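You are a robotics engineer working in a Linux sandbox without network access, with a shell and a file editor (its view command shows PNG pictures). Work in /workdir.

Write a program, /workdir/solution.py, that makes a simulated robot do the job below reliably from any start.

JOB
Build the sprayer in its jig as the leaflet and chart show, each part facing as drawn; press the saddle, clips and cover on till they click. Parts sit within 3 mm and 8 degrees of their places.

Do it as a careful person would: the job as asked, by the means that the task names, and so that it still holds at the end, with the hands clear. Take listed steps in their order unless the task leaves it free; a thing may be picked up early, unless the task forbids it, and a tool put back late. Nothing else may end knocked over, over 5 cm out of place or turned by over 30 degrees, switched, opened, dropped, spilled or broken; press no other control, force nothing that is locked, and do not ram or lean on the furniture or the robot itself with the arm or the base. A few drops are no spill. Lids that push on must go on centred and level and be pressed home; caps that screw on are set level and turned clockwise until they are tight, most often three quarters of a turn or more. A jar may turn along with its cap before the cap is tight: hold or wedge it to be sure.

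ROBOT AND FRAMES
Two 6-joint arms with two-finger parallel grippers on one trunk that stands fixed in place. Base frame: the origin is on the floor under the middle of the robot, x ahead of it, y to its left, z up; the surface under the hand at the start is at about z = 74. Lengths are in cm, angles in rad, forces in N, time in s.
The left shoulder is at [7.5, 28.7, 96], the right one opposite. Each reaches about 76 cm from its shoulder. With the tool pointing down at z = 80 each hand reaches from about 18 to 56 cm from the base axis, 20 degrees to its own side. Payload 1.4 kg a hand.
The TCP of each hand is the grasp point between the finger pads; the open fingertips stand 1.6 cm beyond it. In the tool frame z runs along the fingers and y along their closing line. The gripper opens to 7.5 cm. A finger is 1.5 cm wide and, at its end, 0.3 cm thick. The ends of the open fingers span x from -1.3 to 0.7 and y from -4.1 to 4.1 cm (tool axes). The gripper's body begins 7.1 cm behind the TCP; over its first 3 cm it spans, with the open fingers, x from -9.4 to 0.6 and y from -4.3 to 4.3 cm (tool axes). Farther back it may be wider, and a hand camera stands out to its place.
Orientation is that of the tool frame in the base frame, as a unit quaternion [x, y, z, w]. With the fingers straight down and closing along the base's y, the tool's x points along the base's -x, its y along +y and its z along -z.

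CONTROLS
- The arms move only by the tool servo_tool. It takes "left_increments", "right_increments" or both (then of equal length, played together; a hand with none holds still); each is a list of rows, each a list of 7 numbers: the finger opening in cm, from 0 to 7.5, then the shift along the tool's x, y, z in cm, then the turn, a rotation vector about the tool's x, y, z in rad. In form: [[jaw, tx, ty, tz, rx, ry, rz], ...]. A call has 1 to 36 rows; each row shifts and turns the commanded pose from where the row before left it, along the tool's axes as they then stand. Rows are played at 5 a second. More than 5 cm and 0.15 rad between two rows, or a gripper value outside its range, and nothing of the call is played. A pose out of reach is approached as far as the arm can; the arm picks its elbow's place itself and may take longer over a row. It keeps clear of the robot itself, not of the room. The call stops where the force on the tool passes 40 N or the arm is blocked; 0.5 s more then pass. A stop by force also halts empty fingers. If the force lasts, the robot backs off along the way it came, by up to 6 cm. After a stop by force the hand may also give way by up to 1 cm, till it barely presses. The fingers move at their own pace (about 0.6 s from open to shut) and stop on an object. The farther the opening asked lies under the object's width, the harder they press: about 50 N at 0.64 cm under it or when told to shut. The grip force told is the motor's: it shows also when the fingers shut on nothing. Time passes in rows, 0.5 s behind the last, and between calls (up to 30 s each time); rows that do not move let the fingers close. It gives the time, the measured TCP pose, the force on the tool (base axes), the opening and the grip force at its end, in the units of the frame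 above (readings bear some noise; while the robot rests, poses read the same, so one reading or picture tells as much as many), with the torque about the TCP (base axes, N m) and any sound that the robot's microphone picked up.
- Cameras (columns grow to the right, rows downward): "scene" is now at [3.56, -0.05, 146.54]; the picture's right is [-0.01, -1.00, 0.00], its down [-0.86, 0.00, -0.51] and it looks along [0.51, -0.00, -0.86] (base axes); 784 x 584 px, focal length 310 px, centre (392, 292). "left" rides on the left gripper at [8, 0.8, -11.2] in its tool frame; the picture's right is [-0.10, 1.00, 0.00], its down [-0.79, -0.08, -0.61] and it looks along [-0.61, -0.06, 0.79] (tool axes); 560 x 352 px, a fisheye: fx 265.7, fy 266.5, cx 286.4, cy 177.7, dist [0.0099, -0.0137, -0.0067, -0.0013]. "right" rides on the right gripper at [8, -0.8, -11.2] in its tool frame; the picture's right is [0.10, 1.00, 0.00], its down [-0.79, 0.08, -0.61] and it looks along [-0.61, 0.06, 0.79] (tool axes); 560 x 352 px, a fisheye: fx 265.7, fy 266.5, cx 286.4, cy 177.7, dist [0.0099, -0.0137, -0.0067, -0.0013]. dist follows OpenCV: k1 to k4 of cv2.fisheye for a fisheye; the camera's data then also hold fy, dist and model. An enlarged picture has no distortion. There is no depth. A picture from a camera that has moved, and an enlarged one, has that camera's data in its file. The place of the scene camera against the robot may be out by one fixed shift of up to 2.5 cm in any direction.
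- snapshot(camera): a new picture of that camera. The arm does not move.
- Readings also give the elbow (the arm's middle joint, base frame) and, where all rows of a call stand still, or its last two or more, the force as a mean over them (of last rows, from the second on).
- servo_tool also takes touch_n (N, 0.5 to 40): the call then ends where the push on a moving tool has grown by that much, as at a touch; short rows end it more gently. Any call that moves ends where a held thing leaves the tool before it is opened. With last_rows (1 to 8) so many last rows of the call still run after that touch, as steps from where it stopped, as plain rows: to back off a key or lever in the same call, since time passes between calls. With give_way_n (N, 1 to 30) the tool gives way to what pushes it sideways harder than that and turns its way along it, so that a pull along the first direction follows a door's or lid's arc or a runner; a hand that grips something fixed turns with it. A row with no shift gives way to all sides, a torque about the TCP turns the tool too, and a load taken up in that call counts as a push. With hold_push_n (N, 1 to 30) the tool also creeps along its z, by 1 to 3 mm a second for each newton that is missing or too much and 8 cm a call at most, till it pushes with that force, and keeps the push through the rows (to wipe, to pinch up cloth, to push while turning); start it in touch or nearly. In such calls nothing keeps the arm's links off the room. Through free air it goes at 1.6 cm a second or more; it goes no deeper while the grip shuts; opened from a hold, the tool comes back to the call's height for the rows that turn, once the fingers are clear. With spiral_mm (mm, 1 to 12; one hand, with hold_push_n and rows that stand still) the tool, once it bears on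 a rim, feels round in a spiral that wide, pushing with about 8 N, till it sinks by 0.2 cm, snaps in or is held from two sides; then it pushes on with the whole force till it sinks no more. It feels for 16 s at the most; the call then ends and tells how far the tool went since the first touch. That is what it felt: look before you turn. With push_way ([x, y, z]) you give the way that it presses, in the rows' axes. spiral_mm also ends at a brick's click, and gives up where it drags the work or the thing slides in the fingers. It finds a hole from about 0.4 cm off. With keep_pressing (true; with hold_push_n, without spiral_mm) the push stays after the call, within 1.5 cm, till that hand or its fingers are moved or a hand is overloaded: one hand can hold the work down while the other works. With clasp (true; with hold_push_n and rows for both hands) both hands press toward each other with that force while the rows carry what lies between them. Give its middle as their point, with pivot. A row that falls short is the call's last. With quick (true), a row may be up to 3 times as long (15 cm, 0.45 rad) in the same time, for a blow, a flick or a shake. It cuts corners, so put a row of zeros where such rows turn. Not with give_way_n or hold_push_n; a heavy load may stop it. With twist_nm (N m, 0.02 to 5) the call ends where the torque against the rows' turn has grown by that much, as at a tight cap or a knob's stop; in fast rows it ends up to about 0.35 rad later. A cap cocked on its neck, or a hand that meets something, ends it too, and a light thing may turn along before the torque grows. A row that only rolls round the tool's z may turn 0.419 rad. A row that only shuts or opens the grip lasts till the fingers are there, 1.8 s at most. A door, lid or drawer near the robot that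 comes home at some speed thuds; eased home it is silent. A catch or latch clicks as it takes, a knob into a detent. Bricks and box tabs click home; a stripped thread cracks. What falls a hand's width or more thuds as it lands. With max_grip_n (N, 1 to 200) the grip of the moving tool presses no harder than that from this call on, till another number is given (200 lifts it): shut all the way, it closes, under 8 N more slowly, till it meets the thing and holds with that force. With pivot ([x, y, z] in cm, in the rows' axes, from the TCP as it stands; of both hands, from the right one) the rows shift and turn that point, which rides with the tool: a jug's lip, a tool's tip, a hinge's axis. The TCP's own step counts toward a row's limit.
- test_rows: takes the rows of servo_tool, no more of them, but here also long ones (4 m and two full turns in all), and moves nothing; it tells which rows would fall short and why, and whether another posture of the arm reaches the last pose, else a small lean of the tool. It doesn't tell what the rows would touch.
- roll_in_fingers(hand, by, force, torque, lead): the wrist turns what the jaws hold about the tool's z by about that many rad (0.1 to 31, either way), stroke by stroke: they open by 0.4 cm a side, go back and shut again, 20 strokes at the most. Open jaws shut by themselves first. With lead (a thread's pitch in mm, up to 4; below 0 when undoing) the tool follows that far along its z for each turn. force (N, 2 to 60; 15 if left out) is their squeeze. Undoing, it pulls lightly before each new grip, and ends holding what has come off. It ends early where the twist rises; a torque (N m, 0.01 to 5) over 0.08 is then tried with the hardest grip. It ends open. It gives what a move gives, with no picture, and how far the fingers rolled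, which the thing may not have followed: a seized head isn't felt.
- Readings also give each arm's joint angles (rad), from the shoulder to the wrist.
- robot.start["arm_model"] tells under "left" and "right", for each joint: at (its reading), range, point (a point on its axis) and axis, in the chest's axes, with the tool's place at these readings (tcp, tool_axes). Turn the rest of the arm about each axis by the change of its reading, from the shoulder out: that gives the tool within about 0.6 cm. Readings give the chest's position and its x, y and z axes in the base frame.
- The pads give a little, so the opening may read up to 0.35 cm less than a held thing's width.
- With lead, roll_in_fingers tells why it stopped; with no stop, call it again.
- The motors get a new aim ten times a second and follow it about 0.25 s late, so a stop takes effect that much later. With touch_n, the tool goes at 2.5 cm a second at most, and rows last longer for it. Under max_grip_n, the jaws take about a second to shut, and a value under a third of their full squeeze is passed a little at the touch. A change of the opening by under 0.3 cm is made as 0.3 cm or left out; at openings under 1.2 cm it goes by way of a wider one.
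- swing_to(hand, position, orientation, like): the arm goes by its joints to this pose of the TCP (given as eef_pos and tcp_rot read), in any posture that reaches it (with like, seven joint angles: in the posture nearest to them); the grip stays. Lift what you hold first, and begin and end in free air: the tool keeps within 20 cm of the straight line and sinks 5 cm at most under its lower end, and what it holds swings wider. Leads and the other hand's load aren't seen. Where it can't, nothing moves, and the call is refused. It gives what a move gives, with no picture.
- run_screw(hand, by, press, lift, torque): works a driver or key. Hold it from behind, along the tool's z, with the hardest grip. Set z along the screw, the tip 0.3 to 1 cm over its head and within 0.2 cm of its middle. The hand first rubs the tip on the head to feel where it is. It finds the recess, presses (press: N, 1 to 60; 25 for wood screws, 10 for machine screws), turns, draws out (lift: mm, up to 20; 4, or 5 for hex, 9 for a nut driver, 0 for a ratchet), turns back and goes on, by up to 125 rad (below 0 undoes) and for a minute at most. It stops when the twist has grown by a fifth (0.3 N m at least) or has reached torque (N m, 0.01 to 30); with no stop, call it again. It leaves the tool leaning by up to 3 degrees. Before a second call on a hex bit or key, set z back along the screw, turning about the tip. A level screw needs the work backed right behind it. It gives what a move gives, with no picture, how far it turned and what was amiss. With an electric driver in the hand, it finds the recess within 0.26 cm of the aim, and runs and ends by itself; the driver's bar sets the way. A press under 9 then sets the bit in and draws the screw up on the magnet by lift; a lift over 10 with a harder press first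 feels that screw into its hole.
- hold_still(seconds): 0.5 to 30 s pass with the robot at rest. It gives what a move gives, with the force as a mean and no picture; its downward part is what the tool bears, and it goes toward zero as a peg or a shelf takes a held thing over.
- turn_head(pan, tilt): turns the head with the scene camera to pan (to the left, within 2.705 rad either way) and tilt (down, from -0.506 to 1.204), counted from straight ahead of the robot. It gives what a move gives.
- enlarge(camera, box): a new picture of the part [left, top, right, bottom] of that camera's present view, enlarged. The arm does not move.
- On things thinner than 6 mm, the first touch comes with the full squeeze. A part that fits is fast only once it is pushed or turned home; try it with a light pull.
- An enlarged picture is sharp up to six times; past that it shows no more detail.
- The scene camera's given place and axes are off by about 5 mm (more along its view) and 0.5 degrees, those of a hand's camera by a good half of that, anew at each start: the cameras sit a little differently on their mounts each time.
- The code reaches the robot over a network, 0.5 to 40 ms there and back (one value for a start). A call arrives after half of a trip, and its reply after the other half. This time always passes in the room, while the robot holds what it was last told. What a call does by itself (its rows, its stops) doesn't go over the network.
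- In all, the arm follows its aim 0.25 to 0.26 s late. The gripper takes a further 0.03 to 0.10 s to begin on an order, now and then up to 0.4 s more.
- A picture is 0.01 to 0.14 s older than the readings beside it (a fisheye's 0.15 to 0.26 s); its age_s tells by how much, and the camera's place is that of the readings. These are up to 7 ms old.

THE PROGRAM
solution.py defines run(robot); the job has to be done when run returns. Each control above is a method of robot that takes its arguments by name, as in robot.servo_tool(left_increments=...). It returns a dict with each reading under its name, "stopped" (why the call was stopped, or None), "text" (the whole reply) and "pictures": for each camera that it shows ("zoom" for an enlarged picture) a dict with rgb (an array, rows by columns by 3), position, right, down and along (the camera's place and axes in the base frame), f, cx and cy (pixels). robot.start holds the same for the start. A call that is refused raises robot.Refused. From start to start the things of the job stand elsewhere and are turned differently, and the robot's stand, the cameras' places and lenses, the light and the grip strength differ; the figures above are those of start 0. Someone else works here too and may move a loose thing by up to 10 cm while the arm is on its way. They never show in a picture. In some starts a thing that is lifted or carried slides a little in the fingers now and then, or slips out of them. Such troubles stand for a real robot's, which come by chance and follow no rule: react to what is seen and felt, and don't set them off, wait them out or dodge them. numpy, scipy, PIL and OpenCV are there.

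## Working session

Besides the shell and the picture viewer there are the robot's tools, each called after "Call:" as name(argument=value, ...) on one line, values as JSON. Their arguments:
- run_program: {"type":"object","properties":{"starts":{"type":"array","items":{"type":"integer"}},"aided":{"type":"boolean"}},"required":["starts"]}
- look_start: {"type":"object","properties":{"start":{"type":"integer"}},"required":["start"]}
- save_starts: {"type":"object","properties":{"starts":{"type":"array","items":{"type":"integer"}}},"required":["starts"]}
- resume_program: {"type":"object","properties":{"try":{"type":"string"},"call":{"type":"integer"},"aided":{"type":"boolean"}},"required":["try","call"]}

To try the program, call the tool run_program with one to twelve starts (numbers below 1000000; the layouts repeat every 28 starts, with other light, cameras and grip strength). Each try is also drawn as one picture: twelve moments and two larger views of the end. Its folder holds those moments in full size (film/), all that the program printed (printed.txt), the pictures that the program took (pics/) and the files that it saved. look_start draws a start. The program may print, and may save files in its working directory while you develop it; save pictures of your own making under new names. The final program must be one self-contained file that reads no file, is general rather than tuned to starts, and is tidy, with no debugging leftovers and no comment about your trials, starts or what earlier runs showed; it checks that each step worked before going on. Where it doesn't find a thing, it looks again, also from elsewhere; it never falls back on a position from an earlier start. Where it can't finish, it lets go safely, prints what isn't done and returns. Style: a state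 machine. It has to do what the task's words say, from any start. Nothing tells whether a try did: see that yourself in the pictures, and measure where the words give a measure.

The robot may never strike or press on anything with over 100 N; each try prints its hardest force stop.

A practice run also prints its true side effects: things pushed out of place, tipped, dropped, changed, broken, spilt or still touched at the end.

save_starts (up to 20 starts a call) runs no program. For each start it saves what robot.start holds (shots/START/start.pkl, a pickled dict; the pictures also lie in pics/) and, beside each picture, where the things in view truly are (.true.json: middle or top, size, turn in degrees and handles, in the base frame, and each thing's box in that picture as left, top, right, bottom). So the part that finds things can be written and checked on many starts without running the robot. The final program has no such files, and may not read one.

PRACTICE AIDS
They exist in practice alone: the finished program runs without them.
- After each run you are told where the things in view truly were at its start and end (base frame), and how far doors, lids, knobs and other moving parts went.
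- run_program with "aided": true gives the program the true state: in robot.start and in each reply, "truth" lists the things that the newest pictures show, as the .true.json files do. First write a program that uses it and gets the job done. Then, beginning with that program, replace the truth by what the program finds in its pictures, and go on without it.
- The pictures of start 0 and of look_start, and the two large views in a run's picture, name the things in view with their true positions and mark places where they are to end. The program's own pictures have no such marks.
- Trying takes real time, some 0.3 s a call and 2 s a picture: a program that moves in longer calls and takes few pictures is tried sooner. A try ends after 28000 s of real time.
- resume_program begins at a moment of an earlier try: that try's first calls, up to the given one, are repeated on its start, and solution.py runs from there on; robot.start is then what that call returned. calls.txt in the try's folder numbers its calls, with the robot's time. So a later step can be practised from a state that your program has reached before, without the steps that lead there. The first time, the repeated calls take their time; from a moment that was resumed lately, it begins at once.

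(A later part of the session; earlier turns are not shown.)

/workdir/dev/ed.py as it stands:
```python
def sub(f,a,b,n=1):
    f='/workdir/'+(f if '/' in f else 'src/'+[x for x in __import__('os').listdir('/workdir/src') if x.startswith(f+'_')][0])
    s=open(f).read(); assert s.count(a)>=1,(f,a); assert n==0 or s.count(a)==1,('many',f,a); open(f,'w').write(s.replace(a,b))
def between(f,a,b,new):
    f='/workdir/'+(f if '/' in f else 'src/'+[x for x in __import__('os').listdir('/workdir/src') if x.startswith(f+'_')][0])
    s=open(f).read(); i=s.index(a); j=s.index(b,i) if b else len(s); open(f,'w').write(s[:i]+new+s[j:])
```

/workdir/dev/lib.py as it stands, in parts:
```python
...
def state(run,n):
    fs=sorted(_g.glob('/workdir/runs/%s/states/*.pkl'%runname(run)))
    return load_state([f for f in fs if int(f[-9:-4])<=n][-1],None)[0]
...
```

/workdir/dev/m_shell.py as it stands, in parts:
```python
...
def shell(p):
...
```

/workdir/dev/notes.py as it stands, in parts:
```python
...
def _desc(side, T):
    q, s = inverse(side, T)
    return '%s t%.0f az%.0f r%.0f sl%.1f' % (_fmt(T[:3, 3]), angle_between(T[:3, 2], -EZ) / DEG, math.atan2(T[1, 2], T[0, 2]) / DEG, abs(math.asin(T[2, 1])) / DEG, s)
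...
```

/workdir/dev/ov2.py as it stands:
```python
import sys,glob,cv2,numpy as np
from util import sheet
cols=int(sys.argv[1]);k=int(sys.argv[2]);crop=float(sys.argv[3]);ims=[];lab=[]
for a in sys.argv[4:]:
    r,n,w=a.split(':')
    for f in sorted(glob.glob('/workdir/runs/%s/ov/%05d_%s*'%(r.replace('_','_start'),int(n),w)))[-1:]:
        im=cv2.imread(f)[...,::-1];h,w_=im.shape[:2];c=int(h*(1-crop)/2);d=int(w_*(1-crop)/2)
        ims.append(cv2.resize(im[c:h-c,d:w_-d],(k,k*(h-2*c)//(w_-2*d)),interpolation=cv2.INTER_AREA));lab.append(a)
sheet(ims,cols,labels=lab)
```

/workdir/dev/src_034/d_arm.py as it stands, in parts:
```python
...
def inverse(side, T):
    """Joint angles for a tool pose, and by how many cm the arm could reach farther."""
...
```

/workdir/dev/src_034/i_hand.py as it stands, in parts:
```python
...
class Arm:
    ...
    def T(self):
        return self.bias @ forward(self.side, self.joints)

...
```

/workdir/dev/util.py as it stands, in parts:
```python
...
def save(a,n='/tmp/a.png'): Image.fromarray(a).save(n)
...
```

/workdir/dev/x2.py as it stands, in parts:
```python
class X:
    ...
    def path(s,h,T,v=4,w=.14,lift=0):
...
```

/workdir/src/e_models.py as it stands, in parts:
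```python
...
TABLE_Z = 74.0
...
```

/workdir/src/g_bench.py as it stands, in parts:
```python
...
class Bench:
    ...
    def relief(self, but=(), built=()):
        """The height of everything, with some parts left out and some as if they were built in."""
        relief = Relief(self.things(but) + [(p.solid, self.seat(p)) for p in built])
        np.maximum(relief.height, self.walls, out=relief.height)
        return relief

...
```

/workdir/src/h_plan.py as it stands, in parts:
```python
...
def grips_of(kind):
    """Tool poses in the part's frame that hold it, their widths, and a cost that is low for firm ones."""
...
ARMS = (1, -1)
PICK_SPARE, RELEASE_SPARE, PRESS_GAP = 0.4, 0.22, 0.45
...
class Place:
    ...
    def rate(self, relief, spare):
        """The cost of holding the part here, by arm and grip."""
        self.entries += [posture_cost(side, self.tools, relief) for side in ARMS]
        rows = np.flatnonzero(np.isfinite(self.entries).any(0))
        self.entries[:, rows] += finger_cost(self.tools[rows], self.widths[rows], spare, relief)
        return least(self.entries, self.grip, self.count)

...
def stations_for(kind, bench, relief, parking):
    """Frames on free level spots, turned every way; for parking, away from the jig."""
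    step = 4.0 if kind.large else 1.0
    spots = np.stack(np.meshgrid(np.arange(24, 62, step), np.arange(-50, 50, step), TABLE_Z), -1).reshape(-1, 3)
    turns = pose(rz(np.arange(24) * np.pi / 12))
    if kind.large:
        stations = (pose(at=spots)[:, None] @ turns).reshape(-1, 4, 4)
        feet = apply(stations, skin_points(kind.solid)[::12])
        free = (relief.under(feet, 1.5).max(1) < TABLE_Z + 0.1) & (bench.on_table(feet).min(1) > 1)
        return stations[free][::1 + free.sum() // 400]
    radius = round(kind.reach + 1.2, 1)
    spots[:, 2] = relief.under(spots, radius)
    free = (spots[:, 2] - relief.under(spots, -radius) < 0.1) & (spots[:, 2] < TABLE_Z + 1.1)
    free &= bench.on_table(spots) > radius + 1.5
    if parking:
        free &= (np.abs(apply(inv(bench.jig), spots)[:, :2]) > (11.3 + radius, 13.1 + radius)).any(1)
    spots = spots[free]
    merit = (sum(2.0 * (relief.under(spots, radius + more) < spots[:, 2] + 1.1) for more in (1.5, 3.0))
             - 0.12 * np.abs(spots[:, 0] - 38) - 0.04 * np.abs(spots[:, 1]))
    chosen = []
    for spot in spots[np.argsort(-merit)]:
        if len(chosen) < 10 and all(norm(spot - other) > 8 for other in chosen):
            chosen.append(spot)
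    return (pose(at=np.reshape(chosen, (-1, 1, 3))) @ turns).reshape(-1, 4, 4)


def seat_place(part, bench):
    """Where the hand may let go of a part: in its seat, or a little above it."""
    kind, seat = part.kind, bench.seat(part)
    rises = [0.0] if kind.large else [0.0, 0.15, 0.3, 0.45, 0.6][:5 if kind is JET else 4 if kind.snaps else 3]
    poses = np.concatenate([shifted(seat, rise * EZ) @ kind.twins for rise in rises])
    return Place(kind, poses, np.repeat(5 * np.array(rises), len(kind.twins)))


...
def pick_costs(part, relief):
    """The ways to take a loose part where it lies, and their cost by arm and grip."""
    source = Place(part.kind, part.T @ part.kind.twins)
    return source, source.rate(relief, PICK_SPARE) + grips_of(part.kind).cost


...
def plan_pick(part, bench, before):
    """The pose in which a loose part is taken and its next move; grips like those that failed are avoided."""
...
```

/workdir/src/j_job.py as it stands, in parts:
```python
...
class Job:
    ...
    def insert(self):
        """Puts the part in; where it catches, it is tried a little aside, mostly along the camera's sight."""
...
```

Call:
run_program(starts=[48,51,55,100,53,98], aided=false)

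```text
start 48: the program ran to its end; ended at 1551 s after 1072 calls; force stops 0; side effects: none; picture: runs/036_start48/film.png
truly, at the start (base frame, cm): lower shell middle [68.5, 27.0, 75.8], turned -86.0 degrees; pump motor middle [49.6, 59.2, 75.3], turned 80.0 degrees; water pump middle [40.3, 4.3, 75.3], turned 0.0 degrees; inline filter middle [45.0, 20.6, 74.9], turned -168.0 degrees; inlet valve middle [43.1, 15.9, 75.0], turned 140.0 degrees; lamp board middle [44.5, 40.3, 76.4], turned -89.0 degrees; brass jet middle [42.3, 22.7, 74.8], turned 46.0 degrees; battery cell middle [74.7, -5.6, 75.4], turned 59.0 degrees; control board middle [48.6, -18.7, 76.1], turned -90.0 degrees; charging board middle [51.3, -24.8, 76.1], turned -90.0 degrees; trigger switch middle [45.1, -9.4, 75.5], turned -77.0 degrees; motor saddle middle [57.8, 9.7, 75.6], turned 178.0 degrees; cell clip middle [56.5, -40.9, 74.6], turned -13.0 degrees; cell clip middle [46.0, 0.8, 74.6], turned 133.0 degrees; vented cover middle [70.4, -22.3, 75.3], turned 100.0 degrees; kitting board middle [47.1, 37.9, 75.0], turned -89.0 degrees
truly, at the end (base frame, cm): lower shell middle [60.9, 6.9, 77.3], turned -91.0 degrees; pump motor middle [67.0, 13.2, 78.0], turned -91.0 degrees; water pump middle [66.9, 8.6, 78.1], turned -91.0 degrees; inline filter middle [66.9, 4.6, 78.0], turned -91.0 degrees; inlet valve middle [66.0, 0.9, 78.2], turned -91.0 degrees; lamp board middle [66.7, -1.1, 78.0], turned -90.0 degrees; brass jet middle [66.7, -2.9, 77.9], turned -91.0 degrees; battery cell middle [57.7, 14.5, 78.2], turned 89.0 degrees; control board middle [57.9, 7.9, 78.0], turned -91.0 degrees; charging board middle [52.6, 11.7, 78.0], turned -90.0 degrees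; trigger switch middle [63.0, 10.9, 78.3], turned -91.0 degrees; motor saddle middle [66.9, 13.6, 78.6], turned -91.0 degrees; cell clip middle [56.2, 14.5, 78.5], turned 89.0 degrees; cell clip middle [59.2, 14.4, 78.5], turned 90.0 degrees; vented cover middle [70.4, -22.3, 75.3], turned 100.0 degrees; kitting board middle [47.1, 37.9, 75.0], turned -89.0 degrees
Not done: vented cover
calls 1072 sim 1545.3 real 1533

start 51: the program ran to its end; ended at 1450 s after 1006 calls; force stops 0; side effects: none; picture: runs/036_start51/film.png
truly, at the start (base frame, cm): lower shell middle [66.3, 23.4, 75.8], turned -96.0 degrees; pump motor middle [37.5, 41.8, 75.3], turned -54.0 degrees; water pump middle [57.5, -7.8, 76.3], turned 64.0 degrees; inline filter middle [70.4, -5.6, 74.9], turned -38.0 degrees; inlet valve middle [35.9, 10.4, 75.0], turned -44.0 degrees; lamp board middle [41.8, 23.4, 76.4], turned -91.0 degrees; brass jet middle [37.4, -10.5, 74.8], turned -80.0 degrees; battery cell middle [38.2, 3.7, 74.9], turned -141.0 degrees; control board middle [43.3, -33.9, 76.1], turned -92.0 degrees; charging board middle [45.8, -40.1, 76.1], turned -92.0 degrees; trigger switch middle [59.8, -54.3, 75.1], turned -5.0 degrees; motor saddle middle [36.0, 18.1, 74.6], turned -141.0 degrees; cell clip middle [48.7, -41.4, 75.4], turned -63.0 degrees; cell clip middle [49.6, -36.4, 75.1], turned -113.0 degrees; vented cover middle [62.1, -37.2, 75.3], turned -91.0 degrees; kitting board middle [44.4, 20.9, 75.0], turned -91.0 degrees
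truly, at the end (base frame, cm): lower shell middle [55.8, -8.0, 77.3], turned -91.0 degrees; pump motor middle [61.9, -1.8, 78.0], turned -91.0 degrees; inline filter middle [61.8, -10.4, 78.0], turned -90.0 degrees; inlet valve middle [60.9, -14.1, 78.2], turned -91.0 degrees; lamp board middle [61.6, -16.1, 78.0], turned -91.0 degrees; brass jet middle [61.6, -17.9, 77.9], turned -90.0 degrees; battery cell middle [52.7, -0.5, 78.2], turned -91.0 degrees; control board middle [52.8, -7.0, 78.0], turned -91.0 degrees; charging board middle [47.7, -3.1, 78.0], turned -91.0 degrees; trigger switch middle [58.0, -4.0, 78.3], turned 89.0 degrees; motor saddle middle [61.9, -1.4, 78.6], turned -90.0 degrees; cell clip middle [51.2, -0.4, 78.5], turned 90.0 degrees; cell clip middle [54.2, -0.5, 78.5], turned 89.0 degrees; vented cover middle [55.8, -8.0, 79.3], turned -91.0 degrees; kitting board middle [43.2, -38.6, 75.0], turned -92.0 degrees
The sprayer is built.
calls 1006 sim 1449.7 real 1481

start 55: the program ran to its end; ended at 1622 s after 1097 calls; force stops 0; side effects: none; picture: runs/036_start55/film.png
truly, at the start (base frame, cm): lower shell middle [57.4, 37.9, 75.8], turned -89.0 degrees; pump motor middle [46.9, 23.0, 75.4], turned -123.0 degrees; water pump middle [31.1, 45.1, 75.3], turned 102.0 degrees; inline filter middle [36.4, 16.0, 74.9], turned -5.0 degrees; inlet valve middle [41.5, 55.7, 75.0], turned 164.0 degrees; lamp board middle [36.8, 37.5, 76.4], turned -89.0 degrees; brass jet middle [66.8, 6.3, 74.8], turned -152.0 degrees; battery cell middle [61.2, -12.3, 74.9], turned -17.0 degrees; control board middle [37.9, -18.2, 76.1], turned -91.0 degrees; charging board middle [40.4, -24.3, 76.1], turned -91.0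 degrees; trigger switch middle [50.9, 3.7, 76.1], turned -71.0 degrees; motor saddle middle [32.7, 24.8, 75.1], turned 150.0 degrees; cell clip middle [32.9, -2.2, 74.6], turned 122.0 degrees; cell clip middle [45.9, 1.9, 75.6], turned -121.0 degrees; vented cover middle [60.3, -34.3, 75.3], turned -67.0 degrees; kitting board middle [39.5, 35.0, 75.0], turned -89.0 degrees
truly, at the end (base frame, cm): lower shell middle [50.8, 6.9, 77.3], turned -91.0 degrees; pump motor middle [56.8, 13.2, 78.0], turned -91.0 degrees; water pump middle [56.7, 8.6, 78.1], turned -92.0 degrees; inline filter middle [56.7, 4.5, 78.0], turned 89.0 degrees; inlet valve middle [55.9, 0.8, 78.2], turned -91.0 degrees; lamp board middle [56.6, -1.1, 78.0], turned -91.0 degrees; brass jet middle [56.5, -2.9, 77.9], turned -90.0 degrees; control board middle [47.7, 7.9, 78.0], turned -91.0 degrees; charging board middle [42.6, 11.7, 78.0], turned -91.0 degrees; trigger switch middle [52.9, 10.9, 78.3], turned 89.0 degrees; motor saddle middle [56.8, 13.6, 78.6], turned 88.0 degrees; cell clip middle [46.1, 14.5, 78.5], turned 89.0 degrees; cell clip middle [49.1, 14.5, 78.5], turned -90.0 degrees; vented cover middle [50.8, 6.9, 79.3], turned -90.0 degrees; kitting board middle [39.5, 35.0, 75.0], turned -89.0 degrees; kitting board middle [37.8, -22.9, 75.0], turned -91.0 degrees
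The sprayer is built.
calls 1097 sim 1621.7 real 1615

start 100: the program ran to its end; ended at 1460 s after 1015 calls; force stops 0; side effects: none; picture: runs/036_start100/film.png
truly, at the start (base frame, cm): lower shell middle [66.3, 29.5, 75.8], turned -90.0 degrees; pump motor middle [50.4, 41.5, 75.8], turned -112.0 degrees; water pump middle [73.4, 6.8, 75.9], turned 41.0 degrees; inline filter middle [44.6, 47.7, 74.9], turned 67.0 degrees; inlet valve middle [52.6, 20.1, 75.8], turned -110.0 degrees; lamp board middle [45.7, 30.0, 76.4], turned -90.0 degrees; brass jet middle [69.1, 14.9, 74.8], turned 54.0 degrees; battery cell middle [43.9, -12.7, 74.9], turned -115.0 degrees; control board middle [48.3, -28.8, 76.1], turned -90.0 degrees; charging board middle [50.9, -35.0, 76.1], turned -90.0 degrees; trigger switch middle [54.8, -34.4, 75.1], turned 115.0 degrees; motor saddle middle [44.4, 7.8, 74.6], turned 128.0 degrees; cell clip middle [49.1, -54.1, 74.6], turned 102.0 degrees; cell clip middle [56.4, -6.3, 75.6], turned -88.0 degrees; vented cover middle [66.3, -34.0, 75.3], turned -90.0 degrees; kitting board middle [48.3, 27.5, 75.0], turned -90.0 degrees
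truly, at the end (base frame, cm): lower shell middle [61.0, -3.0, 77.3], turned -90.0 degrees; pump motor middle [67.0, 3.3, 78.0], turned -90.0 degrees; inline filter middle [67.0, -5.4, 78.0], turned -90.0 degrees; battery cell middle [57.8, 4.5, 78.2], turned -90.0 degrees; control board middle [58.0, -2.0, 78.0], turned -90.0 degrees; charging board middle [52.8, 1.7, 78.0], turned -90.0 degrees; trigger switch middle [63.1, 1.0, 78.3], turned 90.0 degrees; motor saddle middle [67.0, 3.7, 78.6], turned -89.0 degrees; cell clip middle [59.2, 4.5, 78.5], turned 90.0 degrees; cell clip middle [56.2, 4.5, 78.5], turned 90.0 degrees; vented cover middle [61.0, -3.0, 79.3], turned -91.0 degrees; kitting board middle [48.3, -33.5, 75.0], turned -90.0 degrees
The sprayer is built.
calls 1015 sim 1460.0 real 1474

start 53: the program ran to its end; ended at 1099 s after 746 calls; force stops 0; side effects: none; picture: runs/036_start53/film.png
truly, at the start (base frame, cm): lower shell middle [67.4, 28.3, 75.8], turned -85.0 degrees; pump motor middle [41.1, 24.5, 75.7], turned -155.0 degrees; water pump middle [62.5, 7.0, 76.3], turned -118.0 degrees; inline filter middle [51.4, 33.7, 75.7], turned 124.0 degrees; inlet valve middle [43.8, 49.4, 75.0], turned 35.0 degrees; lamp board middle [45.7, 35.0, 76.4], turned -90.0 degrees; brass jet middle [43.5, 15.1, 74.8], turned -59.0 degrees; battery cell middle [49.3, -40.2, 75.7], turned -130.0 degrees; control board middle [48.3, -23.8, 76.1], turned -90.0 degrees; charging board middle [50.9, -30.0, 76.1], turned -90.0 degrees; trigger switch middle [41.2, -3.9, 75.1], turned -118.0 degrees; motor saddle middle [50.0, -5.9, 75.6], turned -174.0 degrees; cell clip middle [74.7, -10.8, 74.6], turned 138.0 degrees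; cell clip middle [55.2, -46.9, 74.6], turned 58.0 degrees; vented cover middle [67.4, -24.7, 75.3], turned -179.0 degrees; kitting board middle [48.3, -28.5, 75.0], turned -90.0 degrees
truly, at the end (base frame, cm): lower shell middle [60.8, 2.0, 77.3], turned -90.0 degrees; pump motor middle [66.8, 8.3, 78.0], turned -90.0 degrees; water pump middle [66.7, 3.8, 78.1], turned -90.0 degrees; inline filter middle [66.7, -0.4, 78.0], turned -90.0 degrees; inlet valve middle [66.0, -4.0, 78.2], turned -90.0 degrees; lamp board middle [66.7, -6.0, 78.0], turned -90.0 degrees; brass jet middle [66.7, -7.8, 77.9], turned -84.0 degrees; battery cell middle [57.5, 9.5, 78.2], turned -80.0 degrees; control board middle [57.8, 2.9, 78.0], turned -90.0 degrees; charging board middle [52.5, 6.7, 78.0], turned -90.0 degrees; trigger switch middle [62.9, 5.9, 78.3], turned -90.0 degrees; motor saddle middle [50.0, -5.9, 75.6], turned -174.0 degrees; cell clip middle [77.5, -2.6, 74.6], turned 169.0 degrees; cell clip middle [55.2, -46.9, 74.6], turned 58.0 degrees; vented cover middle [67.4, -24.7, 75.3], turned -179.0 degrees; kitting board middle [48.3, 32.5, 75.0], turned -90.0 degrees
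Not done: far cell clip, near cell clip, motor saddle, vented cover
calls 746 sim 1098.6 real 1185

start 98: the program ran to its end; ended at 1492 s after 1055 calls; force stops 0; side effects: none; picture: runs/036_start98/film.png
truly, at the start (base frame, cm): lower shell middle [57.2, 40.9, 75.8], turned -89.0 degrees; pump motor middle [37.6, 26.0, 75.3], turned -165.0 degrees; water pump middle [49.9, 18.7, 76.3], turned 36.0 degrees; inline filter middle [35.0, 7.6, 74.9], turned 47.0 degrees; inlet valve middle [28.0, 39.9, 75.0], turned -32.0 degrees; lamp board middle [35.7, 45.0, 76.4], turned -90.0 degrees; brass jet middle [31.0, 34.3, 74.8], turned 140.0 degrees; battery cell middle [31.9, -33.7, 75.3], turned 151.0 degrees; control board middle [38.3, -13.8, 76.1], turned -90.0 degrees; charging board middle [40.9, -20.0, 76.1], turned -90.0 degrees; trigger switch middle [61.1, -5.0, 75.1], turned -160.0 degrees; motor saddle middle [31.5, 25.4, 74.6], turned 120.0 degrees; cell clip middle [34.9, 0.3, 74.6], turned -130.0 degrees; cell clip middle [34.5, -6.8, 75.4], turned 147.0 degrees; vented cover middle [59.0, -22.0, 75.3], turned -71.0 degrees; kitting board middle [38.3, -18.5, 75.0], turned -90.0 degrees
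truly, at the end (base frame, cm): lower shell middle [50.7, 11.9, 77.3], turned -91.0 degrees; pump motor middle [56.8, 18.2, 78.0], turned -91.0 degrees; water pump middle [56.7, 13.7, 78.1], turned -92.0 degrees; inline filter middle [56.7, 9.6, 78.0], turned 89.0 degrees; inlet valve middle [55.9, 5.9, 78.2], turned -90.0 degrees; lamp board middle [56.6, 3.9, 78.0], turned -91.0 degrees; brass jet middle [56.6, 2.1, 77.9], turned -89.0 degrees; battery cell middle [47.6, 19.4, 78.2], turned -91.0 degrees; control board middle [47.7, 12.9, 78.0], turned -91.0 degrees; charging board middle [42.5, 16.7, 78.0], turned -91.0 degrees; motor saddle middle [56.8, 18.6, 78.6], turned -90.0 degrees; cell clip middle [49.0, 19.5, 78.5], turned 89.0 degrees; cell clip middle [46.0, 19.5, 78.5], turned 90.0 degrees; vented cover middle [50.7, 12.0, 79.3], turned -91.0 degrees; kitting board middle [38.3, 42.5, 75.0], turned -90.0 degrees
The sprayer is built.
calls 1055 sim 1492.3 real 1534
```

```bash
cd /workdir; grep -n "vented cover" -A6 runs/036_start48/log.txt | tail -40 | cut -c1-200; echo ======; awk '/far cell clip/{f=1} f' runs/036_start53/log.txt | head -110 | cut -c1-170
```

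```text
841:1050 t=1530 real=1494 inspect vented cover
842-    SHELL 0.74 0.87 [-0.00 -0.14 0.03 -0.00 0.01 -0.60]
843:1052 t=1538 real=1500 choose vented cover
844:1052 t=1538 real=1500 plan vented cover
845-    NO PLAN
846:1052 t=1538 real=1500 search vented cover
847-    TRAVEL MISS [0.71 0.83 -0.16]
848-    survey: jig [62.58 4.24] boards [1, -1] missing []
849:1063 t=1545 real=1517 choose vented cover
850:1063 t=1545 real=1517 plan vented cover
851-    NO PLAN
852:1063 t=1545 real=1518 search vented cover
853-    survey: jig [62.58 4.24] boards [1, -1] missing []
854:1072 t=1545 real=1533 choose vented cover
855:1072 t=1545 real=1533 plan vented cover
856-    NO PLAN
857:1072 t=1545 real=1533 finish vented cover
======
75 t=139 real=205 plan far cell clip
    NO PLAN
75 t=139 real=206 sweep far cell clip
    78 sight 0.78 [-0.01 -0.27 -0.01] [0.10 -0.10 0.00]  s-0.2%
78 t=154 real=216 search far cell clip
    survey: jig [60.21 1.65] boards [1, -1] missing []
88 t=161 real=237 choose far cell clip
88 t=161 real=240 plan far cell clip
    NO PLAN
88 t=161 real=242 sweep far cell clip
    90 sight 0.00 [-0.79 0.05 -0.02] [0.00 0.00 -2.40]  s0.0%
    sweep [72.98 -11.62 75.95] t55 az15 r35 sl1.8 [66.91 -15.12 75.95] t55 az15 r35 sl8.7
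      at [0.05 0.02 0.17] [-2.20 -0.50 0.60] 
      at [0.35 0.29 0.41] [1.80 1.70 0.10] 
      at [-0.27 -0.16 -0.61] [0.80 1.20 -0.70] 
96 t=192 real=258 search far cell clip
    survey: jig [60.21 1.65] boards [1, -1] missing []
106 t=197 real=278 choose far cell clip
106 t=197 real=281 plan far cell clip
    NO PLAN
106 t=197 real=282 search far cell clip
    survey: jig [60.21 1.65] boards [1, -1] missing []
115 t=197 real=303 choose far cell clip
115 t=197 real=305 plan far cell clip
    NO PLAN
115 t=197 real=306 choose far cell clip
115 t=197 real=309 plan lower shell
    L w1.5 c7.9 [65.56 29.00 77.20] t55 az4 r0 sl11.0 -> [59.03 2.64 78.87] t52 az-0 r0 sl8.5 seat
115 t=197 real=310 approach lower shell
    117 sight 0.56 [-0.08 -0.25 0.05] [0.10 -0.10 -0.00]  s-0.0%
    119 sight 0.51 [-0.009 0.023 0.021] [0.10 -0.00 0.00]  s-0.0%
    reach [0.036 0.021 0.054] [0.30 -0.10 1.10] open 1.80
124 t=239 real=325 grasp lower shell
    gap 1.41 1.51 F [-1.80 -0.10 0.80]
    127 held 0.85 [-0.18 -0.02 0.00] [-0.50 -0.20 0.00] n338 s0.0%
127 t=242 real=329 carry lower shell
128 t=247 real=332 align lower shell
    129 held 0.77 [-0.001 0.001 -0.006] [0.10 -0.00 -0.00] n332 s0.0%
    129 base 0.73 [0.17 0.05 -0.01] [-0.00 -0.00 0.20] n257 s0.0%
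    align [0.51 -0.11 -2.69] [-0.25 -0.77 0.48]
    135 held 0.70 [0.002 0.000 -0.009] [0.10 -0.00 0.00] n335 s0.0%
    135 base 0.76 [-0.00 0.01 0.09] [0.10 -0.00 0.00] n260 s-0.0%
    align [0.12 0.07 0.38] [-0.24 -0.51 0.47]
140 t=258 real=346 insert lower shell
      step [0.10 -0.07 2.30] [0.00 0.50 -0.70]
      step [0.03 -0.03 2.02] [-0.60 -0.80 -0.50]
      step [0.08 -0.08 1.97] [-0.60 -0.40 -0.40]
      push [-0.25 0.02 1.43] [1.00 -0.90 -0.40]
      push [-0.24 0.01 1.35] [0.60 -0.70 0.80]
    148 held 0.69 [0.011 0.002 -0.018] [0.10 0.10 0.00] n345 s0.0%
    148 base 0.71 [-0.034 -0.004 -0.068] [0.00 0.10 -0.00] n313 s-0.0%
    inserted rise 0.00 [-0.23 0.02 1.42]
      step [0.04 -0.01 2.25] [-0.50 -0.30 0.40]
      step [0.08 -0.08 2.25] [-0.10 0.10 -0.90]
      step [0.08 -0.07 2.18] [-0.80 1.00 -0.50]
      push [-0.38 0.23 1.54] [-1.10 -0.20 0.50]
      push [-0.42 0.19 1.46] [0.90 -0.80 1.30]
    160 held 0.67 [-0.009 0.000 0.013] [0.00 0.10 0.00] n346 s0.0%
    160 base 0.76 [0.004 0.026 0.015] [0.000 -0.000 0.000] n318 s-0.0%
    inserted rise 0.00 [-0.19 0.14 1.45]
      step [0.04 -0.04 2.27] [-1.60 1.10 0.40]
      step [-0.06 0.02 1.91] [-0.70 0.50 -0.20]
      step [-0.05 -0.03 1.69] [0.30 0.30 -0.10]
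      step [0.01 -0.02 1.48] [-1.00 -0.10 1.60]
      step [0.05 -0.03 1.48] [0.30 1.40 0.40]
      step [0.08 -0.04 1.52] [2.20 -1.70 -0.30]
      push [0.06 -0.06 1.09] [0.50 -0.20 0.40]
      push [-0.01 -0.01 0.76] [2.80 -1.10 0.00]
    177 held 0.70 [-0.001 0.001 0.004] [0.10 0.10 -0.00] n332 s0.0%
    177 base 0.68 [-0.058 -0.024 -0.039] [0.10 0.10 -0.10] n289 s-0.0%
    inserted rise 0.00 [-0.16 0.05 0.79]
      step [0.09 -0.02 2.15] [-0.40 0.20 -0.30]
      step [-0.04 -0.01 1.84] [0.50 1.30 0.90]
      step [-0.06 0.01 1.61] [-1.70 1.10 -0.20]
      step [0.03 -0.01 1.58] [-1.10 0.90 1.00]
      step [0.08 -0.03 1.57] [0.50 -0.50 -0.10]
      push [-0.07 -0.03 1.08] [0.20 -0.50 0.60]
      push [-0.16 -0.11 0.55] [-2.50 2.80 1.50]
    188 held 0.70 [-0.004 0.001 0.000] [-0.000 0.000 -0.000] n336 s0.0%
    188 base 0.67 [0.03 0.01 -0.11] [0.20 0.20 0.10] n283 s0.0%
    inserted rise 0.00 [-0.16 0.04 0.66]
      step [-0.07 -0.08 2.14] [-1.20 1.00 -0.90]
      step [0.07 -0.02 1.99] [-0.90 1.00 -0.90]
      step [-0.05 0.04 1.68] [-0.60 -0.60 -0.10]
      step [0.06 -0.02 1.74] [0.90 -1.20 -1.30]
      step [-0.07 -0.01 1.50] [0.30 0.10 -0.40]
      step [-0.04 0.05 1.24] [-1.50 -0.10 0.30]
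      step [-0.06 0.05 0.29] [-1.30 1.00 1.40]
      step [-0.04 0.06 0.33] [1.70 -0.80 0.30]
      push [-0.04 0.05 0.19] [-0.50 1.00 0.70]
    206 held 0.70 [0.000 -0.000 0.001] [0.10 0.00 -0.10] n329 s0.0%
    206 base 0.66 [0.02 -0.04 0.14] [-0.30 -0.20 -0.20] n273 s-0.0%
    inserted rise 0.00 [-0.080 -0.069 0.050]
206 t=349 real=425 release lower shell
    released 2.30 [0.026 -0.017 0.056]
210 t=356 real=429 check lower shell
    211 base 0.75 [0.02 -0.04 0.10] [-0.20 -0.10 0.00] n283 s-0.0%
    213 base 0.93 [-0.02 0.03 -0.22] [0.00 -0.40 -0.00] n373 s0.0%
    213 placed0 0.77 [0.013 -0.041 0.006] [-0.10 -0.00 0.10] n1083 s-0.2%
    CHECK lower shell 0.06 0.14
213 t=361 real=436 accept lower shell
213 t=361 real=436 choose lower shell
213 t=361 real=436 plan water pump
    L w3.5 c5.1 [41.78 3.78 77.03] t46 az1 r1 sl20.1 -> [64.60 3.70 79.76] t45 az0 r0 sl1.9 seat
213 t=361 real=436 approach water pump
    215 sight 0.56 [0.040 0.018 -0.011] [-0.40 2.80 -0.20]  s0.0%
    219 sight 0.51 [0.00 0.12 0.03] [0.30 0.10 0.90]  s-0.1%
    reach [-0.02 0.00 0.09] [0.00 -0.70 0.80] open 1.80
224 t=377 real=445 grasp water pump
    gap 3.40 3.50 F [-0.20 0.50 1.10]
```

View /workdir/runs/036_start53/film.png

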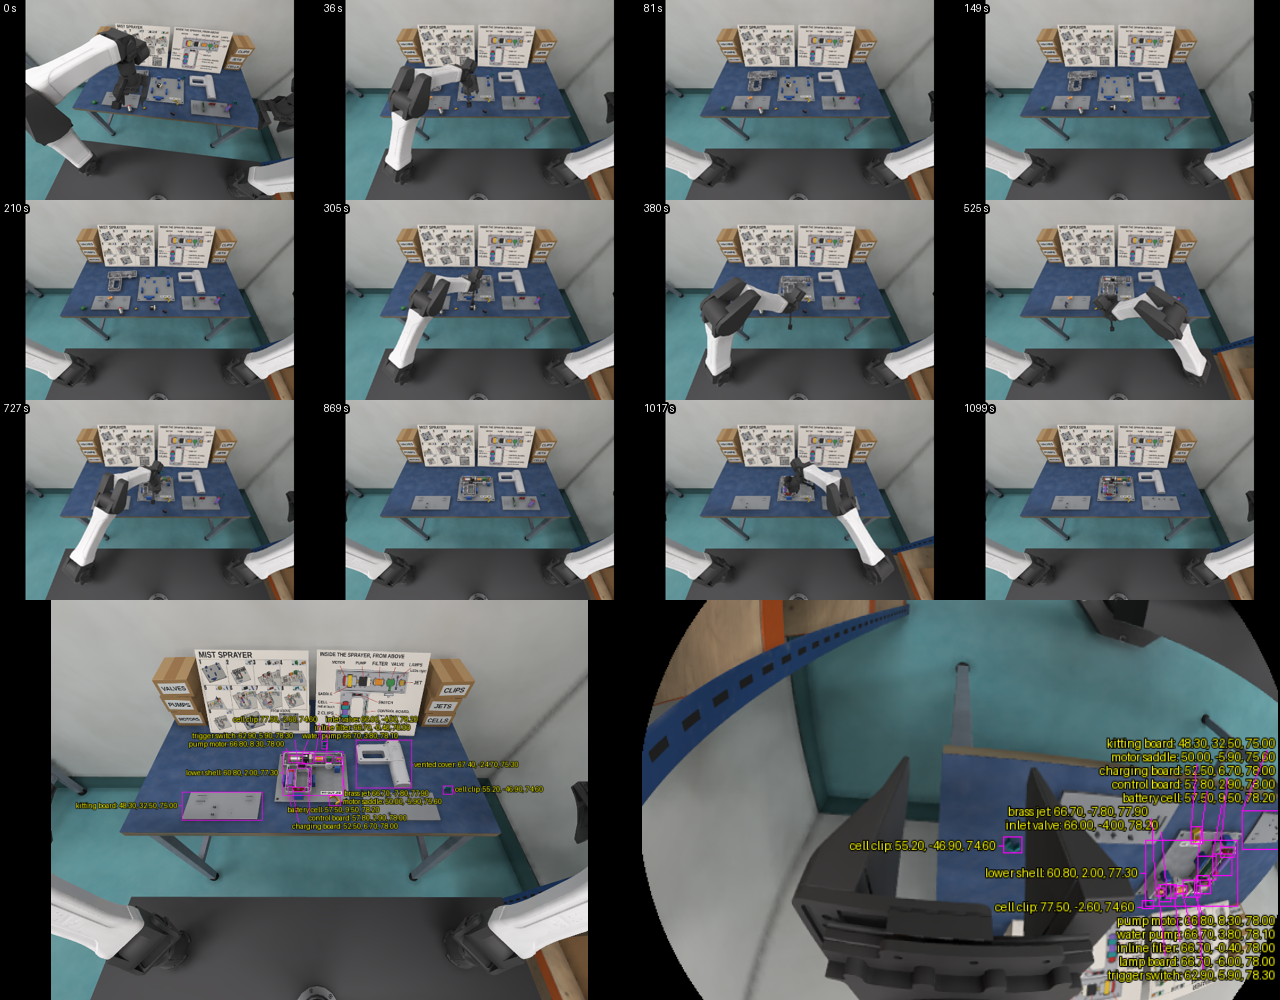

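```bash
cd /workdir/dev; ls ../runs/036_start53/ov | head -20 | tr '\n' ' '; cat > /tmp/t.py <<'E'
from lib import *
for n in (76,89,107,116):
    j=state('036_start53',n); print(n,[(p.name[:4],None if p.T is None else p.T[:3,3]) for p in j.bench.parts if 'clip' in p.name])
E
PYTHONPATH=. python3 /tmp/t.py; grep -n -E "CHECK (battery|brass)" ../runs/036_start53/log.txt; python3 ov2.py 2 600 1 036_53:78:sight 036_53:90:sight; awk '/plan far cell clip/{c++} c>=5' ../runs/036_start53/log.txt | tail -42 | cut -c1-170
```

```text
00051_survey.jpg 00053_sight.jpg 00055_sight.jpg 00066_held.jpg 00068_held.jpg 00075_sight.jpg 00078_sight.jpg 00088_survey.jpg 00090_sight.jpg 00106_survey.jpg 00115_survey.jpg 00117_sight.jpg 00119_sight.jpg 00127_held.jpg 00129_base.jpg 00129_held.jpg 00135_base.jpg 00135_held.jpg 00148_base.jpg 00148_held.jpg 345:    CHECK brass jet 0.06 11.73
349:    CHECK brass jet 0.06 9.48
513:    CHECK battery cell 0.06 0.04
736 t=1092 real=1166 plan far cell clip
    NO PLAN
736 t=1092 real=1166 search far cell clip
    survey: jig [60.21 1.65] boards [1, -1] missing []
746 t=1099 real=1184 choose far cell clip
746 t=1099 real=1184 plan far cell clip
    NO PLAN
746 t=1099 real=1185 finish far cell clipTraceback (most recent call last):
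  File "/tmp/t.py", line 1, in <module>
    from lib import *
  File "/workdir/dev/lib.py", line 3, in <module>
    exec(compile(open(_f).read(),_f,'exec'))
    ~~~~^^^^^^^^^^^^^^^^^^^^^^^^^^^^^^^^^^^^
  File "/workdir/src/a_math.py", line 14, in <module>
    import cv2
ModuleNotFoundError: No module named 'cv2'
```

View /tmp/a.png

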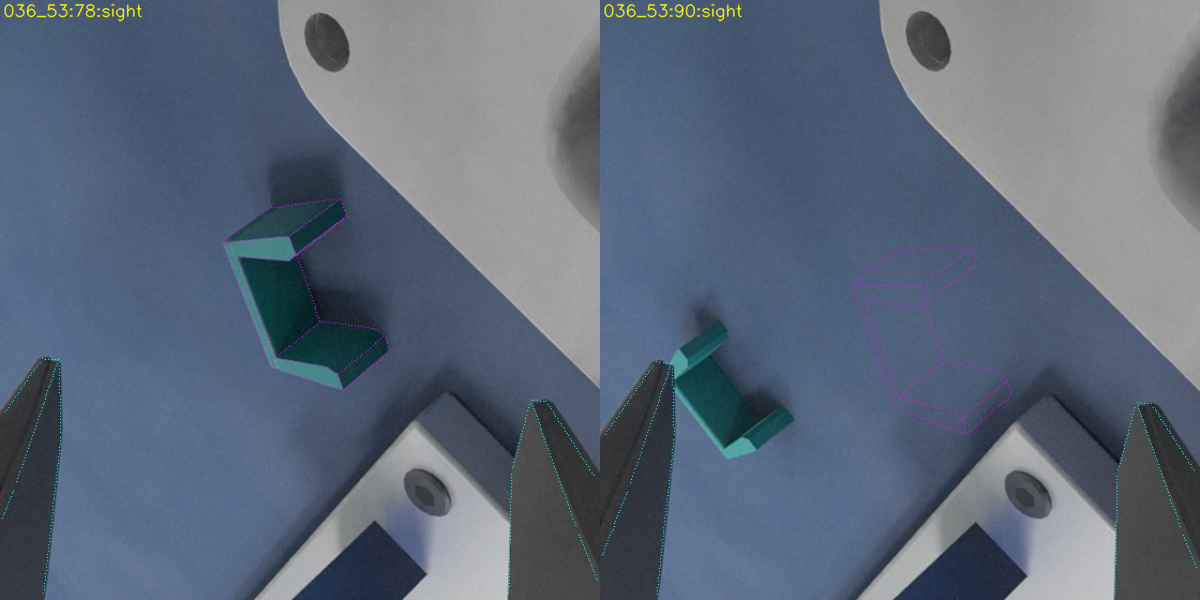

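```bash
cd /workdir/dev; cat > t.py <<'E'
from lib import *
j=state('036_start48',1063); b=j.bench; p=b.parts[-1]
print(p.T, b.jig[:3,3], b.shell.T[:3,3])
source,start=pick_costs(p,b.relief([p]))
print('pick',np.isfinite(start).sum(1),start.min(1))
g=grips_of(p.kind)
for a in (0,1):
    for k in np.argsort(start[a])[:6]:
        if np.isfinite(start[a,k]):
            T=p.T@g.T[k]; print(a,round(start[a,k],1),g.width[k],g.T[k][:3,3],T[:3,3],T[:3,2],inverse(ARMS[a],T)[1])
now=b.relief([p])
seat=seat_place(p,b); d=seat.rate(now,RELEASE_SPARE); print('seat',np.isfinite(d).sum(1),d.min(1))
st=stations_for(p.kind,b,now,False); print('stations',len(st), np.unique(st[:,:2,3],axis=0).T)
print([(q.axis,q.span,q.patches) for q in p.kind.pads])
E
python3 t.py; grep -n "COVER\b" ../src/e_models.py; cat ../src/d_arm.py
```

```text
[[ -0.991   0.131   0.006  71.076]
 [ -0.131  -0.991   0.002 -25.643]
 [  0.007   0.001   1.     74.06 ]
 [  0.      0.      0.      1.   ]] [62.583  4.236 75.   ] [62.592  4.172 78.012]
pick [ 0 49] [  inf 3.908]
1 3.9 1.51 [-1.572  0.945  1.819] [ 72.77  -26.371  75.869] [ 0.783  0.103 -0.614] 2.9389813723708613
1 4.2 1.51 [-1.731  0.945  1.697] [ 72.926 -26.35   75.746] [ 0.783  0.103 -0.614] 2.777027868896937
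1 4.3 1.51 [-1.255  0.945  2.062] [ 72.457 -26.412  76.115] [ 0.783  0.103 -0.614] 3.2620346586283873
1 4.3 1.51 [-1.096  0.945  2.184] [ 72.3   -26.433  76.238] [ 0.783  0.103 -0.614] 3.423128720215111
1 4.4 1.51 [-1.413  0.945  1.941] [ 72.613 -26.391  75.992] [ 0.783  0.103 -0.614] 3.100651250309923
1 4.4 1.51 [-2.218  0.945  2.332] [ 73.413 -26.285  76.378] [ 0.783  0.103 -0.614] 2.3102064708063708
seat [263  43] [0.371 2.009]
stations 11 [[ 56.  56.  56.  60.  60.  60.]
 [-46. -42. -38. -46. -42. -38.]]
[(1, (0.19, 1.7), [((-6.3, 0.4), (0, 1.68))]), (1, (5.7, 9.31), [((-6.3, 0.4), (0, 1.68))]), (0, (-9.25, -7.23), [((2.6, 4.8), (0, 1.68))])]
302:COVER = Kind(cover_solid(), 'white', handle_pads((0, 1.68)), entry=1.17, snaps=True, weight_at=(3.0, 1.7, 1.3),
308:           ('far cell clip', CLIP), ('near cell clip', CLIP), ('motor saddle', SADDLE), ('vented cover', COVER)]
# ---------------------------------------------------------------- arm kinematics

SIDES = {'left': 1, 'right': -1}
DOWN = np.diag([-1.0, 1.0, -1.0])
JOINT_LO = np.array([-2.583, -1.535, 0.035, -1.535, 0.035, -2.059])
JOINT_HI = np.array([3.019, 2.059, 3.054, 1.535, 3.106, 2.059])
UPPER_ARM, FOREARM, CRANK = 26.4, math.hypot(24.5, 6), math.atan2(6, 24.5)
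LEAST_BEND = 0.12
WRIST_TO_TCP = np.array([-4.4, 0, -16.63])


def shoulder(side):
    return np.array([6, 30 * side, 96.0])


def chain(side, q):
    """The tool's pose, and a point on and the direction of each joint's axis."""
    q = np.asarray(q)
    rot = rz(-side * q[..., 0])
    points = [shoulder(side) + 0 * rot[..., 0], shoulder(side) + 2 * rot[..., 0]]
    axes = [-side * rot[..., 2]] + [rot[..., 1]] * 3
    for angle, link in ((q[..., 1], (0, 0, UPPER_ARM)), (q[..., 2] - np.pi / 2, (24.5, 0, 6)),
                        (q[..., 3] - np.pi / 2, (0, 0, -7.4))):
        rot = rot @ ry(angle)
        points.append(points[-1] + rot @ link)
    axes.append(side * rot[..., 0])
    rot = rot @ rx(side * (q[..., 4] - np.pi / 2)) @ rz(side * q[..., 5])
    T = pose(rot @ DOWN, points[-1] + rot @ WRIST_TO_TCP)
    return T, np.stack(points + points[-1:], -2), np.stack(axes + [side * rot[..., 2]], -2)


def forward(side, q):
    return chain(side, q)[0]


def jacobian(side, q, point):
    """The twist about a point that each joint gives the tool."""
    _, points, axes = chain(side, q)
    return np.r_[np.cross(axes, point - points).T, axes.T]


def inverse(side, T):
    """Joint angles for a tool pose, and by how many cm the arm could reach farther."""
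    rot = T[..., :3, :3] @ DOWN
    x, y, z = np.moveaxis(T[..., :3, 3] - rot @ WRIST_TO_TCP - shoulder(side), -1, 0)
    heading = np.arctan2(y, x)
    local = rz(-heading) @ rot
    pitch = np.arctan2(local[..., 0, 2], local[..., 2, 2])
    out, up = np.hypot(x, y) - 2 + 7.4 * np.sin(pitch), z + 7.4 * np.cos(pitch)
    span = np.hypot(out, up)
    bend = np.arccos(np.clip((span ** 2 - UPPER_ARM ** 2 - FOREARM ** 2) / (2 * UPPER_ARM * FOREARM),
                             -1, math.cos(LEAST_BEND)))
    lean = np.arctan2(out, up) - np.arctan2(FOREARM * np.sin(bend), UPPER_ARM + FOREARM * np.cos(bend))
    q = np.stack([-side * heading, lean, bend + CRANK, pitch + np.pi - lean - bend - CRANK,
                  np.pi / 2 - side * np.arcsin(np.clip(local[..., 1, 2], -1, 1)),
                  side * np.arctan2(local[..., 1, 0], local[..., 1, 1])], -1)
    return q, UPPER_ARM + FOREARM - span


def sag(side, q):
    """By how much the links hang under the motors' angles; it is the shoulder that gives under the arm's weight."""
    lever = np.linalg.norm((apply(forward(side, q), (-3, 0, -12)) - shoulder(side))[..., :2], axis=-1)
    return np.multiply.outer(lever - 40, (0, 2.3e-4, 0, 0, 0, 0))


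def reachable(side, T):
    q, slack = inverse(side, T)
    return (slack > 0.8) & (np.minimum(q - JOINT_LO, JOINT_HI - q).min(-1) > 0.035)
```

```bash
cd /workdir/dev; python3 -c "
from PIL import Image
im=Image.open('../runs/036_start48/ov/01063_survey.jpg'); print(im.size); im.thumbnail((1300,1300)); im.save('/tmp/a.png')"
```

```text
(1882, 701)
```

View /tmp/a.png

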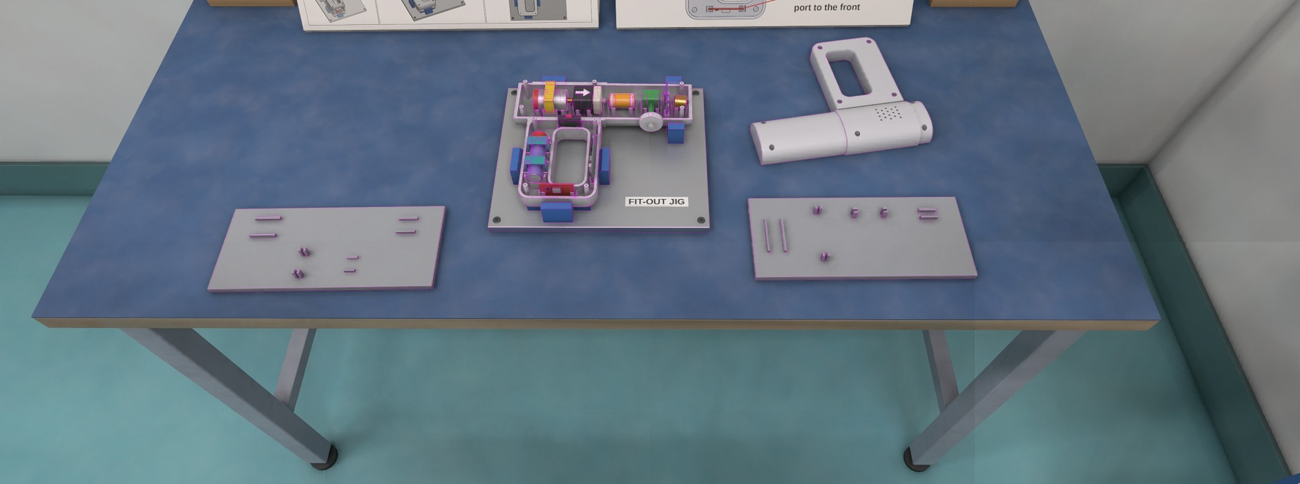

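```bash
cd /workdir/dev; cat > /tmp/e.py <<'E'
import sys; sys.path.insert(0,'/workdir/dev')
from ed import *
sub('h',"""    step = 4.0 if kind.large else 1.0
    spots = np.stack(np.meshgrid(np.arange(24, 62, step), np.arange(-50, 50, step), TABLE_Z), -1).reshape(-1, 3)
""","""    step, far, wide = (3.0, 74, 60) if kind.large else (1.0, 62, 50)
    spots = np.stack(np.meshgrid(np.arange(24, far, step), np.arange(-wide, wide, step), TABLE_Z), -1).reshape(-1, 3)
""")
sub('h',"""        return stations[free][::1 + free.sum() // 400]""","""        return stations[np.random.default_rng(0).permutation(np.flatnonzero(free))[:500]]""")
E
python3 /tmp/e.py; cat > t.py <<'E'
from lib import *
j=state('036_start48',1063); b=j.bench; p=b.parts[-1]
now=b.relief([p])
t=time.time();st=stations_for(p.kind,b,now,False); print('stations',len(st),time.time()-t)
for k in range(5):
    t=time.time();src,m=plan_pick(p,b,())
    if m is None: print('none');break
    print(m.side,m.width,round(m.cost,1),m.stop,m.target[:3,3],round(math.degrees(math.atan2(m.target[1,0],m.target[0,0]))),_desc(m.side,src@m.grip),_desc(m.side,m.target@m.grip),round(time.time()-t,1))
    if m.stop=='seat':break
    p.T=m.target
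E
python3 t.py
```

```text
stations 500 0.26910853385925293Traceback (most recent call last):
  File "/workdir/dev/t.py", line 8, in <module>
    print(m.side,m.width,round(m.cost,1),m.stop,m.target[:3,3],round(math.degrees(math.atan2(m.target[1,0],m.target[0,0]))),_desc(m.side,src@m.grip),_desc(m.side,m.target@m.grip),round(time.time()-t,1))
                                                                                                                            ^^^^^
NameError: name '_desc' is not defined
```

```bash
cd /workdir/dev; grep -n "_desc" notes.py | head -3; sed -n '/^def _desc/,/^def note_move/p' notes.py; grep -n "notes.py" lib.py
```

```text
80:def _desc(side, T):
86:    note('LR'[m.side < 0], 'w%.1f c%.1f' % (m.width, m.cost), _desc(m.side, source @ m.grip), '->', _desc(m.side, m.target @ m.grip), m.stop + ' ROUGH' * m.rough)
def _desc(side, T):
    q, s = inverse(side, T)
    return '%s t%.0f az%.0f r%.0f sl%.1f' % (_fmt(T[:3, 3]), angle_between(T[:3, 2], -EZ) / DEG, math.atan2(T[1, 2], T[0, 2]) / DEG, abs(math.asin(T[2, 1])) / DEG, s)
def note_move(job, source):
86:exec(open('/workdir/dev/notes.py').read())
```

```bash
cd /workdir/dev; echo "desc=_desc" >> lib.py; sed -i 's/_desc/desc/g' t.py; python3 t.py
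```

```text
stations 500 0.27426671981811523
-1 3.6100000000000003 27.5 table [ 69. -39.  74.] 105 [73.01 -32.96 76.37] t52 az8 r0 sl2.6 [61.99 -41.85 76.31] t52 az-75 r0 sl2.9 0.6
-1 2.0199999999999996 17.8 table [ 63. -45.  74.] 45 [67.02 -48.06 76.26] t53 az15 r0 sl4.0 [54.16 -47.82 76.26] t53 az-45 r0 sl17.1 0.3
-1 1.51 6.4 seat [62.592  4.172 78.012] -3 [59.55 -47.11 76.01] t53 az45 r0 sl4.0 [58.71 5.33 80.01] t53 az-3 r0 sl3.2 0.1
```

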